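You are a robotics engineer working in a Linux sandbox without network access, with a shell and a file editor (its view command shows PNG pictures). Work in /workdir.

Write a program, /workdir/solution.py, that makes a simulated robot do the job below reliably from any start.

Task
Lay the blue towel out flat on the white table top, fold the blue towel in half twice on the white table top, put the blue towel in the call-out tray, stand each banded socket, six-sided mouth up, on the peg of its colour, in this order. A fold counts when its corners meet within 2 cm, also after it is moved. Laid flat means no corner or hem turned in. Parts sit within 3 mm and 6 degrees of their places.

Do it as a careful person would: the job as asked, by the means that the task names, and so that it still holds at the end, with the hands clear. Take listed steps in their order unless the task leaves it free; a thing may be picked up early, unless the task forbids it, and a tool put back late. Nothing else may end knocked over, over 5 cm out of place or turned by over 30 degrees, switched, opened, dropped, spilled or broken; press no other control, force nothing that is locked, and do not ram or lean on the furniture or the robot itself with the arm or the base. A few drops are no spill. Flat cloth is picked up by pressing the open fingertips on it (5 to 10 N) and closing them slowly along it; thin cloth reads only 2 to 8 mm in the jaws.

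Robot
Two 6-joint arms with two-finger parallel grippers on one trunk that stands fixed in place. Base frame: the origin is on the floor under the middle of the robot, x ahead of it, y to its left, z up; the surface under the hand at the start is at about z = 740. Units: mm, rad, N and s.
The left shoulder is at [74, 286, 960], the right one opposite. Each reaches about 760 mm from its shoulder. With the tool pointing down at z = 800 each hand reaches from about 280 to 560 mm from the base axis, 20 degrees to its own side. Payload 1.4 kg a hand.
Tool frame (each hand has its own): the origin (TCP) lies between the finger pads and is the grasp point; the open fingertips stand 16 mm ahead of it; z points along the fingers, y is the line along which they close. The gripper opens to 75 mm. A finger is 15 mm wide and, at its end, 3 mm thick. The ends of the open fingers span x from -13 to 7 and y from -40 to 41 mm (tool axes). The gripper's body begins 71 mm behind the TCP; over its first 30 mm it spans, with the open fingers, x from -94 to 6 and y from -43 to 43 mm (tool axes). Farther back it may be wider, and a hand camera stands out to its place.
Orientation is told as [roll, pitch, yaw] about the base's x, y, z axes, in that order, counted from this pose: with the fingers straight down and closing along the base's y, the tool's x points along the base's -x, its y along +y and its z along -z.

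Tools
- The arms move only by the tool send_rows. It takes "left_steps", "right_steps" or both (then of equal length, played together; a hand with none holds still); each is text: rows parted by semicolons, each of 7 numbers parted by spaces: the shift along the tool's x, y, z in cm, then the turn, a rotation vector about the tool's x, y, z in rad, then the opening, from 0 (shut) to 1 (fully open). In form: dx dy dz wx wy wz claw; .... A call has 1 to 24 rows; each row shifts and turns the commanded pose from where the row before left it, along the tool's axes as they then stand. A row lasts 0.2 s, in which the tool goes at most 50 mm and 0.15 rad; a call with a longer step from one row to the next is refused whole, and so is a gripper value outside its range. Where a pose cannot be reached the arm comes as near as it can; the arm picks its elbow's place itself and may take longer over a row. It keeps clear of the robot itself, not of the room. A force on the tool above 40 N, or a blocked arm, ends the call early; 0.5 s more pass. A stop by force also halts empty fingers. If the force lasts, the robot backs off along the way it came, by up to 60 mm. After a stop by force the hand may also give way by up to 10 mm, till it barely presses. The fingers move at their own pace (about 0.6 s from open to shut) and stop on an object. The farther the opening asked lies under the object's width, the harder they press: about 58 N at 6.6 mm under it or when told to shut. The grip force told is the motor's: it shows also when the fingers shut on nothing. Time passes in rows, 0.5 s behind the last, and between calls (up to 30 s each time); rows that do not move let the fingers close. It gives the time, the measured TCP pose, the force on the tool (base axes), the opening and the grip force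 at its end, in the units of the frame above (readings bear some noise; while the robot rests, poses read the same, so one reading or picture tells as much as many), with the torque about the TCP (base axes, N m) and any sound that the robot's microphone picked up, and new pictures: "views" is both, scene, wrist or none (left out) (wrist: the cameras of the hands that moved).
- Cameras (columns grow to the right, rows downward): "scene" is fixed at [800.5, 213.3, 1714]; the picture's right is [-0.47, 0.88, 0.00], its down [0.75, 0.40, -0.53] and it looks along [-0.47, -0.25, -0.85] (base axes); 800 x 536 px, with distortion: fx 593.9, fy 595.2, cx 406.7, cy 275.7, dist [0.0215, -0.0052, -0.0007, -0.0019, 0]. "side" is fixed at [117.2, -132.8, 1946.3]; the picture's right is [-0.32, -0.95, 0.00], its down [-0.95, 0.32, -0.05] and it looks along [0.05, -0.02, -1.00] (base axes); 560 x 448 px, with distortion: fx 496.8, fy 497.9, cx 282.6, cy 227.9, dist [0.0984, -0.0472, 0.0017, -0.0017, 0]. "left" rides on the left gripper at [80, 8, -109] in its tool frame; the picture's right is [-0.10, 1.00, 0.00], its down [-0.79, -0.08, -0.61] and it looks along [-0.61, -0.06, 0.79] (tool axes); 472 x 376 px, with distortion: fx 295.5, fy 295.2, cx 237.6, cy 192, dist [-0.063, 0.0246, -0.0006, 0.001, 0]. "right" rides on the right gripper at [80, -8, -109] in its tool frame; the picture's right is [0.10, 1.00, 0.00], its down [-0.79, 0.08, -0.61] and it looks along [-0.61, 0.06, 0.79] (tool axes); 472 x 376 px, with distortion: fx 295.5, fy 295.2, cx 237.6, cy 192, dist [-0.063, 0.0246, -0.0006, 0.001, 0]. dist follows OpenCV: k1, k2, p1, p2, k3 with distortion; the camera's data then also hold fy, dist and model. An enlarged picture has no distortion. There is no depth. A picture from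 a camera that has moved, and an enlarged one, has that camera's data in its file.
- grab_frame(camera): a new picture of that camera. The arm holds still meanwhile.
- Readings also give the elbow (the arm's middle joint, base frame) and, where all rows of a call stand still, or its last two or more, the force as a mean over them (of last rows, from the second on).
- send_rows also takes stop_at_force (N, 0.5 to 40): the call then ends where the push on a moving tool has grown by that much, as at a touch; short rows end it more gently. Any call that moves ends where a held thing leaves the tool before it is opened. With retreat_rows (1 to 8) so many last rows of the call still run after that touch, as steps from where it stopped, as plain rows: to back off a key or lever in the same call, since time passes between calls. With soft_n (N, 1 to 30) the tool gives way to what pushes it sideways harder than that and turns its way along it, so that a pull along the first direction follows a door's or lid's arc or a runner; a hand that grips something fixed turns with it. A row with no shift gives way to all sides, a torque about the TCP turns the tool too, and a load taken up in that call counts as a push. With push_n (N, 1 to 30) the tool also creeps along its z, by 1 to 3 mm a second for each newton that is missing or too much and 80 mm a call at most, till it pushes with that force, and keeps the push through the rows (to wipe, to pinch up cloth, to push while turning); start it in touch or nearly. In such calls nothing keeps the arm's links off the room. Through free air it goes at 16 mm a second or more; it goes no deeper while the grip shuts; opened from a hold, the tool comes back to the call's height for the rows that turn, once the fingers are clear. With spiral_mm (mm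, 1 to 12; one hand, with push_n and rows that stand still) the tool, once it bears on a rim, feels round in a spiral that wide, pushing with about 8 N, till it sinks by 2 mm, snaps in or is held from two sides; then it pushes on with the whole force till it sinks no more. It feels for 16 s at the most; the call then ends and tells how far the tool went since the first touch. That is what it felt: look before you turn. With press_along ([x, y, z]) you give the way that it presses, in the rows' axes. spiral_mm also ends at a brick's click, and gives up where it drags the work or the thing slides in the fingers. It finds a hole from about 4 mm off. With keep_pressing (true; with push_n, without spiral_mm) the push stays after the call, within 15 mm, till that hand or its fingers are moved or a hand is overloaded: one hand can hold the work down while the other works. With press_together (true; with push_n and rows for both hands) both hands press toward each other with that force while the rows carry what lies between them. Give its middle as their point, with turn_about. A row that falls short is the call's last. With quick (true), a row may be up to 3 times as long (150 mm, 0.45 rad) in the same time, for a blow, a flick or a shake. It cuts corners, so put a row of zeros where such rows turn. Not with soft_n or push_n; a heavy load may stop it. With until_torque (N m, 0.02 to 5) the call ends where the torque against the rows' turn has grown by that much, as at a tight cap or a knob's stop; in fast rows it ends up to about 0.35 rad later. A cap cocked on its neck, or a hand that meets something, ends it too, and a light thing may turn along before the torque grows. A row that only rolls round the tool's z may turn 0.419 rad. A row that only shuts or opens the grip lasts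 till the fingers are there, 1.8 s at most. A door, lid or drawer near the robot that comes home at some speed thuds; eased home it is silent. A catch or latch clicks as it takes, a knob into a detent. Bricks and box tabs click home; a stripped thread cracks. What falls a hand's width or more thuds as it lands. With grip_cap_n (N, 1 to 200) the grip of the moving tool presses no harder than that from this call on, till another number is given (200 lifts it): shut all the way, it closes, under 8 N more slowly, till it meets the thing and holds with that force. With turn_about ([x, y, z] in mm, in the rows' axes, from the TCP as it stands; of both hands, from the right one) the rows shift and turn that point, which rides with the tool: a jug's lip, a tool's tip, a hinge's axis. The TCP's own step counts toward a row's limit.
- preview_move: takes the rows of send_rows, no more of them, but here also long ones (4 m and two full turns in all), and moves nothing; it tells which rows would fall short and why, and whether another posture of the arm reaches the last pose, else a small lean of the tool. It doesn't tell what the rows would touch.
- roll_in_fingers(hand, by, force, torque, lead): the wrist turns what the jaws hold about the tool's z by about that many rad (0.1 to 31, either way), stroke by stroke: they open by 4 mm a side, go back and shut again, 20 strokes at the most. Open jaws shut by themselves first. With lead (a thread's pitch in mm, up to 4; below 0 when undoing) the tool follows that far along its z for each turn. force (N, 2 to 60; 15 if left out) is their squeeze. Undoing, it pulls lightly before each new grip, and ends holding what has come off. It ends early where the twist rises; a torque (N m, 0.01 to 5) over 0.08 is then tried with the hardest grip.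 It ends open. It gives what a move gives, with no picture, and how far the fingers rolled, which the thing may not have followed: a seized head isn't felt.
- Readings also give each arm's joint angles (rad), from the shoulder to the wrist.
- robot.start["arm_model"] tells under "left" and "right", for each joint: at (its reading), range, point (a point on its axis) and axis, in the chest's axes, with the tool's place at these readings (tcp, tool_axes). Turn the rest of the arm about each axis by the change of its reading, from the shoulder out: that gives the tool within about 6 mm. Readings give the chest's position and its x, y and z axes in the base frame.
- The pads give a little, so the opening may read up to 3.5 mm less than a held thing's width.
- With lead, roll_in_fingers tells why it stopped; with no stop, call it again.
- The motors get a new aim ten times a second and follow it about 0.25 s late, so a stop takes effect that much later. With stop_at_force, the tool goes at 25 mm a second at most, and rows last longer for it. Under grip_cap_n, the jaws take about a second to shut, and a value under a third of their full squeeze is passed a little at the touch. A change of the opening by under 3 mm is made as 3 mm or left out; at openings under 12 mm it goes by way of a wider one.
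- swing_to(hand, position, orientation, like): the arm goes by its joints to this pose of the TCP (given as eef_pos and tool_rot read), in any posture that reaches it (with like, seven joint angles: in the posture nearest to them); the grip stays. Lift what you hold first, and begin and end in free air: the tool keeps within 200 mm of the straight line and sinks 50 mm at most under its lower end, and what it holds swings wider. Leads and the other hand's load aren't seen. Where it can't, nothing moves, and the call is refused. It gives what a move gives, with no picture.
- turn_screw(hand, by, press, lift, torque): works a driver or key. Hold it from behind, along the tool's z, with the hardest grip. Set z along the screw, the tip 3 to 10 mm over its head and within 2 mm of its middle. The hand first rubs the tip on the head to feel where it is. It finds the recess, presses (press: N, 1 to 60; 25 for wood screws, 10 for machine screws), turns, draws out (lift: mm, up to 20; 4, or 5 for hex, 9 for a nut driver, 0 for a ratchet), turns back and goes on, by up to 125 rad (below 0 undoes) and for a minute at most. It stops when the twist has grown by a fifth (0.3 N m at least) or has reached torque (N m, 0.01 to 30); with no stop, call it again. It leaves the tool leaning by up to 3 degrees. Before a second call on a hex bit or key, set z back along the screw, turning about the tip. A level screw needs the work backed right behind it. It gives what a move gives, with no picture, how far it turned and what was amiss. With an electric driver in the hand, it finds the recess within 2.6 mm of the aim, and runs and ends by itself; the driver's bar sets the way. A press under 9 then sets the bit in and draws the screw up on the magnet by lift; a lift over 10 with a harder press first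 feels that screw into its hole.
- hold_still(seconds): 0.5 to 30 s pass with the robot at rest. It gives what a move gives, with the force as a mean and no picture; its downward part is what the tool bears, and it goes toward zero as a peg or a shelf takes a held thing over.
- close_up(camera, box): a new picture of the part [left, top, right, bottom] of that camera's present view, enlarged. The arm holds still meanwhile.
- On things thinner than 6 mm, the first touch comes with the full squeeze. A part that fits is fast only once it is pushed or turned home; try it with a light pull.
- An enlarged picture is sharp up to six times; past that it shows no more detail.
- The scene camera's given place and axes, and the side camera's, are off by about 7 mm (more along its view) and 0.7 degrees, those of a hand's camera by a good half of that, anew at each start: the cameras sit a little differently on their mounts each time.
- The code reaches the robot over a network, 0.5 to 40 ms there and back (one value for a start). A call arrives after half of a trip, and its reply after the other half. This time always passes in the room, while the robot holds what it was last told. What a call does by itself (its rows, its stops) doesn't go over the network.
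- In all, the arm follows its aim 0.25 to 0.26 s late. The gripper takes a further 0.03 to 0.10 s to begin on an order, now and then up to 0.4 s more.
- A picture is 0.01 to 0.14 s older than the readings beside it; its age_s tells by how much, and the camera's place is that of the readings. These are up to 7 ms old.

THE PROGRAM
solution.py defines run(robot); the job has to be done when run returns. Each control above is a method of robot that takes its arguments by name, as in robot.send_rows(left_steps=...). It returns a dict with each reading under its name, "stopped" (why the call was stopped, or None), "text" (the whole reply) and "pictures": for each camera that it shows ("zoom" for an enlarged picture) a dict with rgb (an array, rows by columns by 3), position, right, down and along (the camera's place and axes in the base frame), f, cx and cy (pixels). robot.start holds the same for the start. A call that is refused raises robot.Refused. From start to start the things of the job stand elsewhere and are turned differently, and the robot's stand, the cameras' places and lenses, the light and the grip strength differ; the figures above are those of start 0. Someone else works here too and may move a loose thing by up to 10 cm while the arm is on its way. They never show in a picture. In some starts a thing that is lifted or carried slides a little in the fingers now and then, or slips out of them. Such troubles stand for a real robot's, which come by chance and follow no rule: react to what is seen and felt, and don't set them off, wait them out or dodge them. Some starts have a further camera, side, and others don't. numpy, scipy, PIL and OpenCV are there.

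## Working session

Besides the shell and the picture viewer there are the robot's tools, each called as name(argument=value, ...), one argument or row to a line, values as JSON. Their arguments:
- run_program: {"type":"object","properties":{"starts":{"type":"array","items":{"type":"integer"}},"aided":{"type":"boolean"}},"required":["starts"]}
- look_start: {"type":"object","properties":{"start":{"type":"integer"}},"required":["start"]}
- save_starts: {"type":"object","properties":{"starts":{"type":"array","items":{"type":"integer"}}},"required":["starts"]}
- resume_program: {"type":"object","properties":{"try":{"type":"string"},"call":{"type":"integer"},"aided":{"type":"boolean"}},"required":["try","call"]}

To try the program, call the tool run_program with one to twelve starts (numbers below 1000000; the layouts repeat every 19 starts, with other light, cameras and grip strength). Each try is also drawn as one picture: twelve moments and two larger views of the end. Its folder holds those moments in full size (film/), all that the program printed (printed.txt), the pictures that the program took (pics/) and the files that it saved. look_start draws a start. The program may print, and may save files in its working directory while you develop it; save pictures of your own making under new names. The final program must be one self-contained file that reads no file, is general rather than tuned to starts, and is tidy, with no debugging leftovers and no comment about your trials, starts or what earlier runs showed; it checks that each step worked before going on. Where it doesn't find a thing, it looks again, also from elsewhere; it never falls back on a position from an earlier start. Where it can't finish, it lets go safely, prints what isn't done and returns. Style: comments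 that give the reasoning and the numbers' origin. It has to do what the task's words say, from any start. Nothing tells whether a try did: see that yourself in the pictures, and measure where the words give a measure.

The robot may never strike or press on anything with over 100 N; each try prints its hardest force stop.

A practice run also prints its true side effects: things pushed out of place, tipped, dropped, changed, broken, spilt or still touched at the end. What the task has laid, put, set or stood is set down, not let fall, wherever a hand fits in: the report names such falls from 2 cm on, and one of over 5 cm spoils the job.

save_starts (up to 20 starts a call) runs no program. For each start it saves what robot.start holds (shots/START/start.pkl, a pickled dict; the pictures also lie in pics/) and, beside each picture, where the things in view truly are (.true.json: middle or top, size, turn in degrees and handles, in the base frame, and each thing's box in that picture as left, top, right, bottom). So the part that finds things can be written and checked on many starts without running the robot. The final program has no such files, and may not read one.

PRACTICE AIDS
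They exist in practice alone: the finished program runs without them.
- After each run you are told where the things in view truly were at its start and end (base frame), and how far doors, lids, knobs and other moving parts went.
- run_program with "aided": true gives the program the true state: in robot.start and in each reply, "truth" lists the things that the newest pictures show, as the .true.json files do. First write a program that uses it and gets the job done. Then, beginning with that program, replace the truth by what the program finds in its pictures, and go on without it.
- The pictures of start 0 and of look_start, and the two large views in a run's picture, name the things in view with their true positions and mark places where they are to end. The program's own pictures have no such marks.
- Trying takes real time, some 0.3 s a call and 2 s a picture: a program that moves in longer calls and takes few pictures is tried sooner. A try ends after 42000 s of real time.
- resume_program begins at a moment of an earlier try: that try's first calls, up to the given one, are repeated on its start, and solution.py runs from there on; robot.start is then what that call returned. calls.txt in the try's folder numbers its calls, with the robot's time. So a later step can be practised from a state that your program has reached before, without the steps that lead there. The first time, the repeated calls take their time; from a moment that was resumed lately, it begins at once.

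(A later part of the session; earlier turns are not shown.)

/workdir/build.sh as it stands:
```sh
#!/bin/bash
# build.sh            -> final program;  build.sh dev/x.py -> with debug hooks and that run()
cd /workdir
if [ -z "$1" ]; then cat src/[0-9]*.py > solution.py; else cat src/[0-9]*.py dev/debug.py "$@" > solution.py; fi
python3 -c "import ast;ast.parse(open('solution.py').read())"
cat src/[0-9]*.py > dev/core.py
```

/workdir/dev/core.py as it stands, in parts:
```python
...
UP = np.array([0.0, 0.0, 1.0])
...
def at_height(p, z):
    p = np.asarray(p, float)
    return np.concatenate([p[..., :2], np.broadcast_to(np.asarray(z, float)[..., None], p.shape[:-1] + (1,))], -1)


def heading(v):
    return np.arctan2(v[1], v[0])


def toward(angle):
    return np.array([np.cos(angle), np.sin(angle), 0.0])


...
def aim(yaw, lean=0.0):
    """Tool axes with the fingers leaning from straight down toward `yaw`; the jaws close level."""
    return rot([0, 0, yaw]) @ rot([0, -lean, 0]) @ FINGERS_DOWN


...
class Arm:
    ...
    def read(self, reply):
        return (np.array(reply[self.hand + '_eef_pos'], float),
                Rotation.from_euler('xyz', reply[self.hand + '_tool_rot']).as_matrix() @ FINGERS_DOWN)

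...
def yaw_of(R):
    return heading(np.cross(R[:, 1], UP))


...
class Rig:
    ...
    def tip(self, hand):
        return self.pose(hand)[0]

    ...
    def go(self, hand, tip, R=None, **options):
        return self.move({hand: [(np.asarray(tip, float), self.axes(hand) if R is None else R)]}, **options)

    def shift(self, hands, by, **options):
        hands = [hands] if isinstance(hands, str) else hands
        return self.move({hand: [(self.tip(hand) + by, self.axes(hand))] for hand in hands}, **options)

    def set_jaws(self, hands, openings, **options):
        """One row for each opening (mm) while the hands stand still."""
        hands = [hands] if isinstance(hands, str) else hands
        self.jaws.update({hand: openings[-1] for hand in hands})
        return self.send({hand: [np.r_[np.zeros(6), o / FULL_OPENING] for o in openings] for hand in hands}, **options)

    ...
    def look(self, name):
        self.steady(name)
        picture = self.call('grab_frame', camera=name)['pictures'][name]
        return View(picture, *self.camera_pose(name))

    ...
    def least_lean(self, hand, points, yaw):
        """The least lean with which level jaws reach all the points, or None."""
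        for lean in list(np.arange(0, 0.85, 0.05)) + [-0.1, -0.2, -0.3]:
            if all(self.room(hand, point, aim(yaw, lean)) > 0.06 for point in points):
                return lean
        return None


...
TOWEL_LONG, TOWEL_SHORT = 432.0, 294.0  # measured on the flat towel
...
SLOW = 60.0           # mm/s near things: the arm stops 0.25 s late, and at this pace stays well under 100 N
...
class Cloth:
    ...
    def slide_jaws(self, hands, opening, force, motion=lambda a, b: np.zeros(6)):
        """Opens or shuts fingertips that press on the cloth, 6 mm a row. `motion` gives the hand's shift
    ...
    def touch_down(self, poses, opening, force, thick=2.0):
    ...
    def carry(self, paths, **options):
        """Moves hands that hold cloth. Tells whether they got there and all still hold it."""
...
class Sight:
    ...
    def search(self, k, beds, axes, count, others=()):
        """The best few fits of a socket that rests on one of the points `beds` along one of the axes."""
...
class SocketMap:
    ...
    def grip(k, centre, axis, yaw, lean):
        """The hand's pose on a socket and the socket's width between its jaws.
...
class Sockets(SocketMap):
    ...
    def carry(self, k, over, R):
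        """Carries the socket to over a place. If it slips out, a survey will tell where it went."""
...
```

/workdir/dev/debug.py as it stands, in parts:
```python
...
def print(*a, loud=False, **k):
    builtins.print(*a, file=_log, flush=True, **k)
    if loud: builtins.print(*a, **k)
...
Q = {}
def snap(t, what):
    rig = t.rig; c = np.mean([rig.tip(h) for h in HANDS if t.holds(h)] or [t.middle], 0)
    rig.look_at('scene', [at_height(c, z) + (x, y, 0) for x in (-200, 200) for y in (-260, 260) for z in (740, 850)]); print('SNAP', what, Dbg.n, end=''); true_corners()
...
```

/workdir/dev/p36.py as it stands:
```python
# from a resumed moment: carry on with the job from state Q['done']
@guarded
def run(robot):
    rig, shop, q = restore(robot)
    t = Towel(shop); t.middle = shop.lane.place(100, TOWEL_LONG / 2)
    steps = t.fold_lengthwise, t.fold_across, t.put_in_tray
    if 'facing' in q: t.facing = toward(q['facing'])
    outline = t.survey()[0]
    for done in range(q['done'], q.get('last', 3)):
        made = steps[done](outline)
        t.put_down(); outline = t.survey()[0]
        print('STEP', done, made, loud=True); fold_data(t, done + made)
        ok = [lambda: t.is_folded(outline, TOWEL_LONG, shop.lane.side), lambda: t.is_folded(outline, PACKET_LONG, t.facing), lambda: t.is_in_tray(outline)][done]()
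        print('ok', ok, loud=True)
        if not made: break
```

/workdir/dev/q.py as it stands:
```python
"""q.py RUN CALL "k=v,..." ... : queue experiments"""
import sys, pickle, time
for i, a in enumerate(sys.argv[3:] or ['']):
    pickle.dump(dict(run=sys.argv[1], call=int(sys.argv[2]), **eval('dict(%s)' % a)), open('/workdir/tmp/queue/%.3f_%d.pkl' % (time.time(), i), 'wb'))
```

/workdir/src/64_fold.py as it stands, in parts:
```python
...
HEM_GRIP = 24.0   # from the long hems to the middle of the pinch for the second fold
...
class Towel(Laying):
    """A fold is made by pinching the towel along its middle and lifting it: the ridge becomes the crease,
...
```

resume_program(
  try="078_start10",
  call=230,
  aided=true,
)

```text
start 10: the program ran to its end; ended at 522 s after 41 calls; force stops 0; side effects: none; picture: runs/081_start10/film.png
truly, at the start (base frame, mm): blue towel middle [350.0, -297.0, 763.0], its own corners [[487.0, -258.0, 741.0], [370.0, -281.0, 741.0], [206.0, -329.0, 741.0], [296.0, -232.0, 741.0]], 19% lying open; white table top top [304.0, -474.0, 740.0], turned 45.0 degrees; call-out tray top [678.0, -70.0, 744.0], turned -135.0 degrees; red banded socket middle [410.0, -4.0, 755.0], turned -98.0 degrees; blue banded socket middle [365.0, -23.0, 755.0], turned -93.0 degrees; green banded socket middle [517.0, 54.0, 755.0], turned -172.0 degrees; yellow banded socket middle [438.0, 93.0, 755.0], turned 110.0 degrees; purple banded socket middle [545.0, 158.0, 755.0], turned 43.0 degrees; orange banded socket middle [607.0, 224.0, 755.0], turned -133.0 degrees; white banded socket middle [325.0, -64.0, 755.0], turned -97.0 degrees; black banded socket middle [715.0, 189.0, 755.0], turned -86.0 degrees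; pink banded socket middle [628.0, 180.0, 755.0], turned -93.0 degrees
truly, at the end (base frame, mm): blue towel middle [369.0, -268.0, 747.0], its own corners [[263.0, -214.0, 745.0], [258.0, -217.0, 742.0], [260.0, -202.0, 741.0], [295.0, -177.0, 741.0]], 29% lying open; white table top top [304.0, -474.0, 740.0], turned 45.0 degrees; call-out tray top [678.0, -70.0, 744.0], turned -135.0 degrees; red banded socket middle [410.0, -4.0, 755.0], turned -98.0 degrees; blue banded socket middle [365.0, -23.0, 755.0], turned -93.0 degrees; green banded socket middle [517.0, 54.0, 755.0], turned -172.0 degrees; yellow banded socket middle [438.0, 93.0, 755.0], turned 110.0 degrees; purple banded socket middle [545.0, 158.0, 755.0], turned 43.0 degrees; orange banded socket middle [607.0, 224.0, 755.0], turned -133.0 degrees; white banded socket middle [325.0, -64.0, 755.0], turned -97.0 degrees; black banded socket middle [715.0, 189.0, 755.0], turned -86.0 degrees; pink banded socket middle [628.0, 180.0, 755.0], turned -93.0 degrees; folded orange t-shirt middle [-190.0, -785.0, 769.0], turned -134.0 degrees; folded orange t-shirt middle [-174.0, -793.0, 749.0], turned -136.0 degrees
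EXP {'run': '078_start10', 'call': 230, 'done': 1, 'last': 2}
STEP 1 True
RES state2 t511 #265 open 0.29 d01 7 d23 43 d03 49 d12 15 d02 13 d13 54
ok False
```

```bash
cd /workdir/dev && python3 f2.py 08[01]; grep " r1[0-9] r .*g[45]" ../runs/08[01]*/log.txt | head -0
```

```text
080_start7 packet 3.15 [259,-237,742] 0.10 | hanging 66 [337,-255,1060] -1.60
   pinched d01 22 d23 5 o8.7 [[346,-589],[359,-571],[401,-213],[396,-212]]
   hung     190 max 189 [[25,-12,-62],[-22,60,62],[22,12,64],[-86,-24,-86]] r[-35,10,232] o2.6
   clamped  197 max 173 [[38,-22,-57],[0,30,66],[0,22,57],[-46,-56,-77]] l[2,4,77] o3.2
   laid     200 max 115 [[94,-8,-14],[-8,14,18],[-18,8,14],[8,-50,-14]] l[2,-10,10] o3.2 r[146,-4,82] o2.6
   at       213 max 151 [[87,-28,0],[-3,28,0],[3,98,0],[-14,-40,0]] 
      folded? over [-5,25,-3,44] blunt [20,10,7,10] area 1.223
081_start10 packet 2.55 [295,-310,742] 0.50 | hanging 67 [305,-290,1060] -1.60
   pinched d01 8 d23 23 o3.9 [[396,-240],[397,-244],[398,-629],[405,-607]]
   hung     245 max  41 [[-18,-3,2],[-5,-9,-6],[12,5,-2],[5,3,32]] r[19,-63,192] o3.6
   clamped  252 max  50 [[-5,-3,0],[-2,-10,-6],[3,3,0],[2,16,38]] l[-3,-58,26] o4.5
   laid     255 max  53 [[3,-2,0],[-3,-11,-4],[-5,2,0],[24,33,6]] l[41,-35,-28] o4.5 r[188,35,-18] o3.9
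   at       265 max  55 [[2,-6,4],[-4,-9,0],[-2,6,0],[34,31,0]] 
      folded? over [-5,5,3,30] blunt [2,11,4,26] area 1.107
```

```bash
cd /workdir && grep "^  #" runs/080_start7/log.txt | sed -n 5,11p | cut -c1-200;  grep "^  #" runs/081_start10/log.txt | sed -n 5,11p | cut -c1-200; PAT="pinched|hung" W=400 python3 dev/crop.py 4 080 081
```

```text
  #184 t359 r8 r [332,-403,743] F[0,1,12] o69.9 g0 
  #185 t364 r14 r [328,-402,743] F[1,0,16] o10.7 g54 
  #186 t365 r2 r [332,-402,766] F[2,0,-2] o8.7 g46 
  #188 t368 r12 r [331,-401,1000] F[-2,0,-2] o8.4 g44 
  #189 t372 r15 r [338,-257,1060] F[-2,-1,-3] o2.6 g12 
  #191 t377 r24 l [398,42,960] F[-1,0,3] o75.1 g0 
  #192 t379 r5 l [340,-150,981] F[-4,4,1] o75.1 g0 
  #239 t449 r8 r [360,-436,741] F[0,1,13] o69.9 g0 
  #240 t458 r14 r [356,-438,740] F[3,-1,19] o5.7 g7 
  #241 t459 r2 r [357,-437,761] F[1,0,-2] o3.9 g56 
  #243 t462 r12 r [358,-438,1001] F[-7,2,-3] o3.9 g57 
  #244 t465 r14 r [305,-288,1061] F[1,0,1] o3.6 g56 
  #246 t471 r24 l [377,15,958] F[-3,3,2] o75.0 g0 
  #247 t472 r5 l [309,-177,985] F[-5,4,2] o75.0 g0 
```

View /workdir/tmp/a.png

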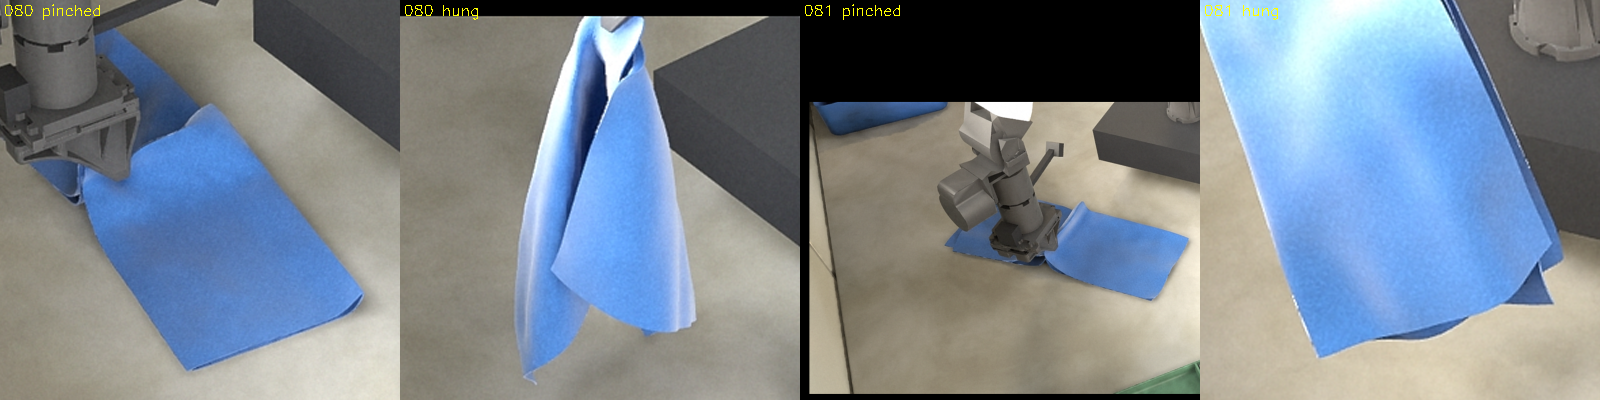

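```bash
cd /workdir && python3 - <<'EOF'
import glob, re, numpy as np
for d in sorted(glob.glob('runs/06[5789]_start*')):
    L = open(d + '/log.txt').read().split('\n'); last = ''; st = 0 if '065' in d else 1
    for i, l in enumerate(L):
        if l.startswith('  #'): last = l
        if l.startswith('RES state1'): st = 1
        if l.startswith('RES state2'): st = 0
        if l.startswith('SNAP') and st and re.search('pinched|lifted|hung|clamped', l) and 'towel' in l:
            c = np.array(eval(l.split('towel ')[1].split()[0]))
            if 'pinched' in l: print('\n' + d[5:], 'pinched', (c[1] - c[0]).tolist(), (c[2] - c[3]).tolist(), last.split()[-2], end=' ')
            else: print(l.split()[1], str(np.round(c - np.median(c, 0)).astype(int).tolist()).replace(' ', ''), end=' ')
EOF
```

```text
065_start0 pinched [0, -3, -1] [-2, -9, -2] o2.7 lifted [[18,10,6],[-2,5,-6],[2,-5,-4],[-6,-16,4]] 
065_start1 pinched [-10, 8, -2] [-11, -17, 0] o2.7 lifted [[47,21,12],[-11,9,-15],[-20,-9,-12],[11,-15,19]] 
065_start10 pinched [-1, 0, -1] [-2, 4, -7] o2.7 lifted [[0,-28,2],[-38,-6,-4],[0,6,-2],[0,18,12]] 
065_start11 pinched [13, -16, 3] [16, 11, 0] o2.2 lifted [[-76,54,-41],[56,20,41],[58,-20,41],[-56,-78,-41]] 
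065_start12 pinched [1, -3, 1] [5, 6, 3] o3.0 lifted [[0,1,-2],[-23,0,-2],[8,-4,16],[0,0,2]] 
065_start16 pinched [-10, 10, -1] [-7, -21, 0] o2.4 lifted [[50,11,38],[-40,56,-38],[-92,-72,-38],[40,-11,38]] 
065_start5 pinched [3, 11, 2] [-2, 2, 1] o2.8 lifted [[-8,-12,-8],[-16,-8,9],[26,8,6],[8,20,-6]] 
065_start7 pinched [5, 7, 2] [1, 3, 1] o3.5 lifted [[2,-3,-2],[-8,-9,2],[20,3,2],[-2,8,-2]] 
```

```bash
cd /workdir; cat > dev/p38.py <<'EOF'
def pinch_both_layers(self, grip):
    rig, g = self.rig, Q.get
    spot, R = grip['right']; out = toward(yaw_of(R))
    first = spot - (TOWEL_SHORT / 2 - HEM_GRIP - g('c', 24)) * out
    R1 = aim(heading(out), rig.least_lean('right', [first, first + 80 * UP], heading(out)))
    O = g('o1', 60.0)
    self.touch_down({'right': (first, R1)}, O, g('f1', 10.0)); self.slide_jaws(['right'], g('shut', 0), g('f1', 10.0))
    snap(self, 'pinched1')
    if g('lift', 15):
        rig.shift('right', g('lift', 15) * UP, speed=SLOW, rest=1); snap(self, 'pinched1up')
    rig.set_jaws('right', [25] * 2); rig.shift('right', 55 * UP); snap(self, 'pinched1off')
    rig.jaws['right'] = O2 = g('o2', 70.0)
    rig.go('right', at_height(spot, rig.tip('right')[2]), R); rig.look('right')
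    self.touch_down(grip, O2, g('f2', 3.0)); self.slide_jaws(['right'], 0, g('f2', 3.0))
    return self.carry({'right': [(rig.tip('right') + 30 * UP, R)]}, speed=100)
Towel.pinch_both_layers = pinch_both_layers
EOF
cat dev/p36.py >> dev/p38.py; sed -i 's/        if l.startswith(.SNAP.) or l.startswith(.survey.):/        if l.startswith("SNAP") or l.startswith("survey"):/; s/print(.   pinched d01 %.0f d23 %.0f. % (D\[0, 1\], D\[2, 3\]), last.split()\[-2\], str(c\[:, :2\].tolist()).replace(. ., ..))/print("  ", l.split()[1], last.split()[-2], str([c[0, :2].tolist(), (c[1] - c[0])[:2].tolist(), c[2, :2].tolist(), (c[3] - c[2])[:2].tolist()]).replace(" ", ""))/' dev/f2.py; ./build.sh dev/p38.py && cd dev && python3 q.py 065_start7 175 "done=1,last=2" && python3 q.py 078_start10 230 "done=1,last=2"
```

```text
(no output)
```

resume_program(
  try="065_start7",
  call=175,
  aided=true,
)

```text
start 7: the program ran to its end; ended at 446 s after 58 calls; force stops 1, the hardest at 48 N; side effects: none; picture: runs/082_start7/film.png
truly, at the start (base frame, mm): blue towel middle [397.0, -260.0, 768.0], its own corners [[517.0, -193.0, 741.0], [432.0, -250.0, 741.0], [251.0, -316.0, 741.0], [350.0, -186.0, 741.0]], 20% lying open; white table top top [304.0, -474.0, 740.0], turned 45.0 degrees; call-out tray top [678.0, -70.0, 744.0], turned -135.0 degrees; red banded socket middle [430.0, 8.0, 755.0], turned -157.0 degrees; blue banded socket middle [424.0, -40.0, 755.0], turned -175.0 degrees; green banded socket middle [297.0, -60.0, 755.0], turned 97.0 degrees; yellow banded socket middle [515.0, 65.0, 755.0], turned 95.0 degrees; purple banded socket middle [566.0, 163.0, 755.0], turned -68.0 degrees; orange banded socket middle [576.0, 218.0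, 755.0], turned 37.0 degrees; white banded socket middle [487.0, 116.0, 755.0], turned -174.0 degrees; black banded socket middle [262.0, -85.0, 755.0], turned -33.0 degrees; pink banded socket middle [656.0, 210.0, 755.0], turned -67.0 degrees
truly, at the end (base frame, mm): blue towel middle [367.0, -269.0, 751.0], its own corners [[243.0, -248.0, 741.0], [269.0, -226.0, 741.0], [258.0, -234.0, 741.0], [259.0, -244.0, 743.0]], 24% lying open; white table top top [304.0, -474.0, 740.0], turned 45.0 degrees; call-out tray top [678.0, -70.0, 744.0], turned -135.0 degrees; red banded socket middle [430.0, 8.0, 755.0], turned -157.0 degrees; blue banded socket middle [424.0, -40.0, 755.0], turned -175.0 degrees; green banded socket middle [297.0, -60.0, 755.0], turned 97.0 degrees; yellow banded socket middle [515.0, 65.0, 755.0], turned 95.0 degrees; purple banded socket middle [566.0, 163.0, 755.0], turned -68.0 degrees; orange banded socket middle [576.0, 218.0, 755.0], turned 37.0 degrees; white banded socket middle [487.0, 116.0, 755.0], turned -174.0 degrees; black banded socket middle [262.0, -85.0, 755.0], turned -33.0 degrees; pink banded socket middle [656.0, 210.0, 755.0], turned -67.0 degrees; folded orange t-shirt middle [-190.0, -785.0, 769.0], turned -134.0 degrees; folded orange t-shirt middle [-174.0, -793.0, 749.0], turned -136.0 degrees
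EXP {'run': '065_start7', 'call': 175, 'done': 1, 'last': 2}
STEP 1 True
RES state2 t436 #227 open 0.24 d01 34 d23 10 d03 17 d12 14 d02 21 d13 21
ok False
```

resume_program(
  try="078_start10",
  call=230,
  aided=true,
)

```text
start 10: the program ran to its end; ended at 538 s after 56 calls; force stops 0; side effects: none; picture: runs/083_start10/film.png
truly, at the start (base frame, mm): blue towel middle [350.0, -297.0, 763.0], its own corners [[487.0, -258.0, 741.0], [370.0, -281.0, 741.0], [206.0, -329.0, 741.0], [296.0, -232.0, 741.0]], 19% lying open; white table top top [304.0, -474.0, 740.0], turned 45.0 degrees; call-out tray top [678.0, -70.0, 744.0], turned -135.0 degrees; red banded socket middle [410.0, -4.0, 755.0], turned -98.0 degrees; blue banded socket middle [365.0, -23.0, 755.0], turned -93.0 degrees; green banded socket middle [517.0, 54.0, 755.0], turned -172.0 degrees; yellow banded socket middle [438.0, 93.0, 755.0], turned 110.0 degrees; purple banded socket middle [545.0, 158.0, 755.0], turned 43.0 degrees; orange banded socket middle [607.0, 224.0, 755.0], turned -133.0 degrees; white banded socket middle [325.0, -64.0, 755.0], turned -97.0 degrees; black banded socket middle [715.0, 189.0, 755.0], turned -86.0 degrees; pink banded socket middle [628.0, 180.0, 755.0], turned -93.0 degrees
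truly, at the end (base frame, mm): blue towel middle [384.0, -272.0, 751.0], its own corners [[285.0, -212.0, 758.0], [264.0, -244.0, 743.0], [265.0, -245.0, 741.0], [287.0, -219.0, 751.0]], 24% lying open; white table top top [304.0, -474.0, 740.0], turned 45.0 degrees; call-out tray top [678.0, -70.0, 744.0], turned -135.0 degrees; red banded socket middle [410.0, -4.0, 755.0], turned -98.0 degrees; blue banded socket middle [365.0, -23.0, 755.0], turned -93.0 degrees; green banded socket middle [517.0, 54.0, 755.0], turned -172.0 degrees; yellow banded socket middle [438.0, 93.0, 755.0], turned 110.0 degrees; purple banded socket middle [545.0, 158.0, 755.0], turned 43.0 degrees; orange banded socket middle [607.0, 224.0, 755.0], turned -133.0 degrees; white banded socket middle [325.0, -64.0, 755.0], turned -97.0 degrees; black banded socket middle [715.0, 189.0, 755.0], turned -86.0 degrees; pink banded socket middle [628.0, 180.0, 755.0], turned -93.0 degrees; folded orange t-shirt middle [-190.0, -785.0, 769.0], turned -134.0 degrees; folded orange t-shirt middle [-174.0, -793.0, 749.0], turned -136.0 degrees
EXP {'run': '078_start10', 'call': 230, 'done': 1, 'last': 2}
STEP 1 True
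RES state2 t528 #280 open 0.24 d01 41 d23 35 d03 10 d12 2 d02 42 d13 35
ok False
```

```bash
cd /workdir/dev && python3 f2.py 08[23]; PAT="pinched1 |1off|pinched |hung" W=320 python3 crop.py 4 082 083
```

```text
082_start7 packet 3.15 [259,-237,742] 0.10 | hanging 66 [337,-255,1060] -1.60
   pinched1 o3.5 [[299,-597],[5,7],[351,-190],[-1,-4]]
   pinched1up o3.5 [[294,-608],[5,7],[349,-184],[0,-4]]
   pinched1off o25.5 [[294,-609],[5,7],[349,-184],[0,-4]]
   pinched o3.5 [[316,-583],[5,7],[370,-222],[-1,-3]]
   hung     204 max  49 [[14,-2,-22],[17,2,6],[-27,6,3],[-14,-10,-3]] r[8,-52,177] o3.8
   clamped  211 max  30 [[8,-4,-22],[2,2,4],[-2,12,2],[-2,-2,-2]] l[0,-36,8] o4.1
   laid     214 max  34 [[-19,-2,-16],[2,2,0],[1,8,8],[-1,-4,0]] l[9,-34,-10] o4.1 r[155,-34,56] o3.8
   at       227 max  34 [[-16,-9,0],[10,13,0],[0,5,0],[0,-5,2]] 
      folded? over [-2,-3,10,-19] blunt [28,9,3,10] area 0.937
083_start10 packet 2.55 [295,-310,742] 0.50 | hanging 67 [305,-290,1060] -1.60
   pinched1 o2.4 [[366,-228],[2,-3],[364,-644],[4,12]]
   pinched1up o2.4 [[366,-228],[2,-3],[364,-644],[4,12]]
   pinched1off o25.5 [[366,-227],[2,-3],[367,-649],[4,12]]
   pinched o3.6 [[398,-260],[-16,15],[387,-626],[7,22]]
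   hung     260 max  46 [[-6,28,15],[-6,2,-15],[6,-6,-14],[16,-2,14]] r[-39,-28,184] o3.6
   clamped  267 max  45 [[-3,22,17],[-4,-4,-15],[6,-7,-16],[3,4,15]] l[0,-33,18] o4.5
   laid     270 max  47 [[8,23,13],[-8,-15,1],[-10,-10,-15],[8,10,-1]] l[24,-21,-17] o4.8 r[170,50,-9] o3.6
   at       280 max  42 [[10,20,11],[-11,-12,-4],[-10,-14,-6],[12,12,4]] 
      folded? over [-15,-12,3,5] blunt [4,20,3,13] area 0.937
```

View /workdir/tmp/a.png

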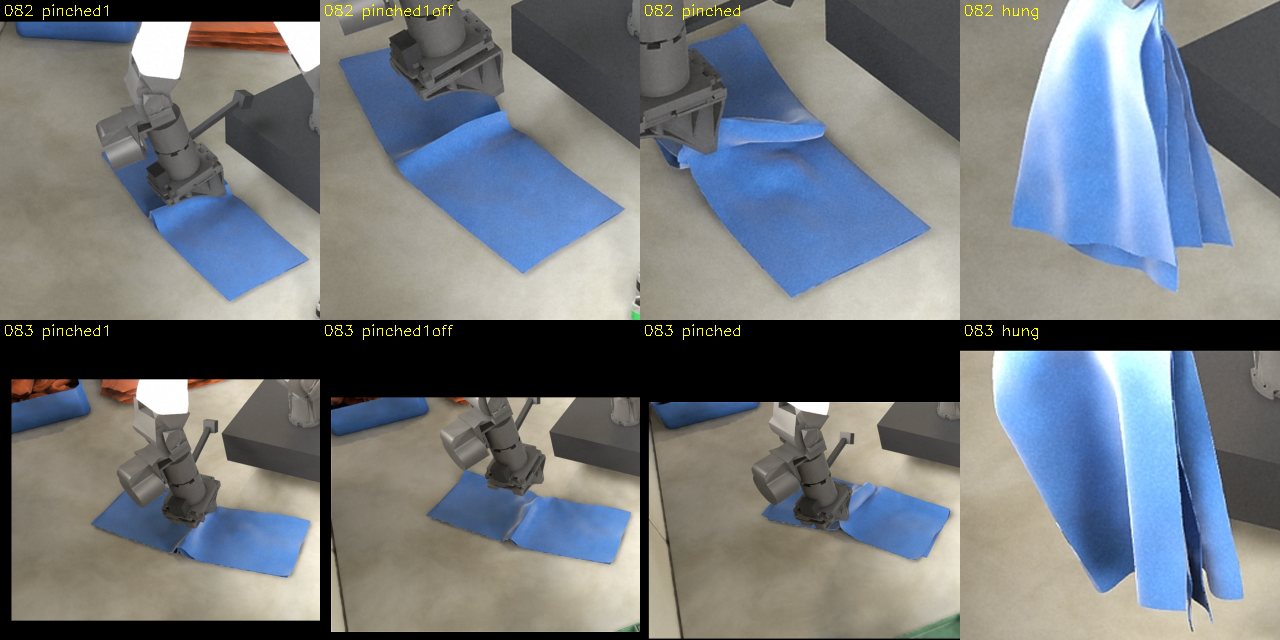

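```bash
cd /workdir; grep -n "JOINT_LOW\b.*=\|JOINT_HIGH.*=\|^SHOULDER" src/10_geometry.py; sed -n 1,25p dev/t42.py; cat dev/off.py
```

```text
69:SHOULDER = {'left': np.array([60.0, 300.0, 960.0]), 'right': np.array([60.0, -300.0, 960.0])}
70:SHOULDER_OUT, UPPER_ARM, FOREARM, FOREARM_BEND, WRIST = 20.0, 264.0, 252.24, 0.2402, 74.0
73:JOINT_LOW = np.array([-2.58, -1.535, FOREARM_BEND + 0.25, -1.535, -1.535, -2.059])
74:JOINT_HIGH = np.array([2.58, 2.059, 3.054, 1.535, 1.535, 2.059])
from mock import *
for n in map(int, sys.argv[1:]):
    robot, rig, shop = setup(n); rig.park()
    c = np.array(rig.T['blue towel']['corners']); rig.poly = at_height(cv2.boxPoints(cv2.minAreaRect(np.float32(c[:, :2]))), CLOTH_Z)
    class S:
        survey = lambda s, w: None
        def clear(s, test):
            s.k = [k for k, p in shop.sockets.items() if test(p, 0)]
            for k in s.k: del shop.sockets[k]
    s = S(); clear_lane(shop, s); t = Towel(shop); LOG.clear(); t0 = time.time()
    try: corner, facing = t.packet_place()
    except GiveUp: print(n, 'none'); continue
    t1 = time.time(); t.hanging_pose(corner); box = packet_at(corner, facing); p = t.drag_plan(box)
    print(n, 'moved', len(s.k), *LOG, 'way %.2f bridge %.2f plan %.2f' % (t.drag_way(box)[0], t.bridge_poses(corner, facing)[0], p[0]), p[1], 'lean %.2f' % np.arccos(-p[2][1][2, 2]), '%.0f+%.0fs' % (t1 - t0, time.time() - t1), flush=True)
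import sys, pickle, glob, json
sys.path.insert(0, '/workdir/dev')
from core import *
np.set_printoptions(suppress=True, linewidth=200, precision=1)
def fmt(a, n=0):
    a = np.round(np.asarray(a, float), n)
    return str((a.astype(int) if n == 0 else a).tolist()).replace(' ', '')
def views(run):
    out = {}
    for d in pickle.load(open('/workdir/runs/%s/views.pkl' % run, 'rb')):
        pic = dict(d['pic']); im = cv2.imread('/workdir/runs/%s/v%03d_%s.png' % (run, d['n'], d['name']))
        if im is None: continue
        pic['rgb'] = im[..., ::-1].copy()
        v = View(pic, d['p'], d['R']); v.d = d; v.name = d['name']; v.n = d['n']; out[d['n']] = v
    return out
def start(n): return pickle.load(open('/workdir/shots/%d/start.pkl' % n, 'rb'))
def save(name, rgb): cv2.imwrite('/workdir/tmp/' + name, np.clip(np.nan_to_num(rgb), 0, 255).astype(np.uint8)[..., ::-1])
```

```bash
cd /workdir; wc -l src/*.py dev/debug.py; ls runs | tail -20
```

```text
   152 src/10_geometry.py
    80 src/20_view.py
   266 src/30_rig.py
   268 src/40_rail.py
    78 src/45_table.py
   179 src/50_outline.py
   218 src/60_towel.py
   268 src/62_lay.py
   322 src/64_fold.py
   203 src/70_sight.py
   304 src/72_sockets.py
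   226 src/74_handle.py
   103 src/80_job.py
   120 dev/debug.py
  2787 total
075_start7
076_start7
077_start7
078_start0
078_start1
078_start10
078_start11
078_start12
078_start16
078_start17
078_start2
078_start3
078_start4
078_start5
078_start7
079_start7
080_start7
081_start10
082_start7
083_start10
```

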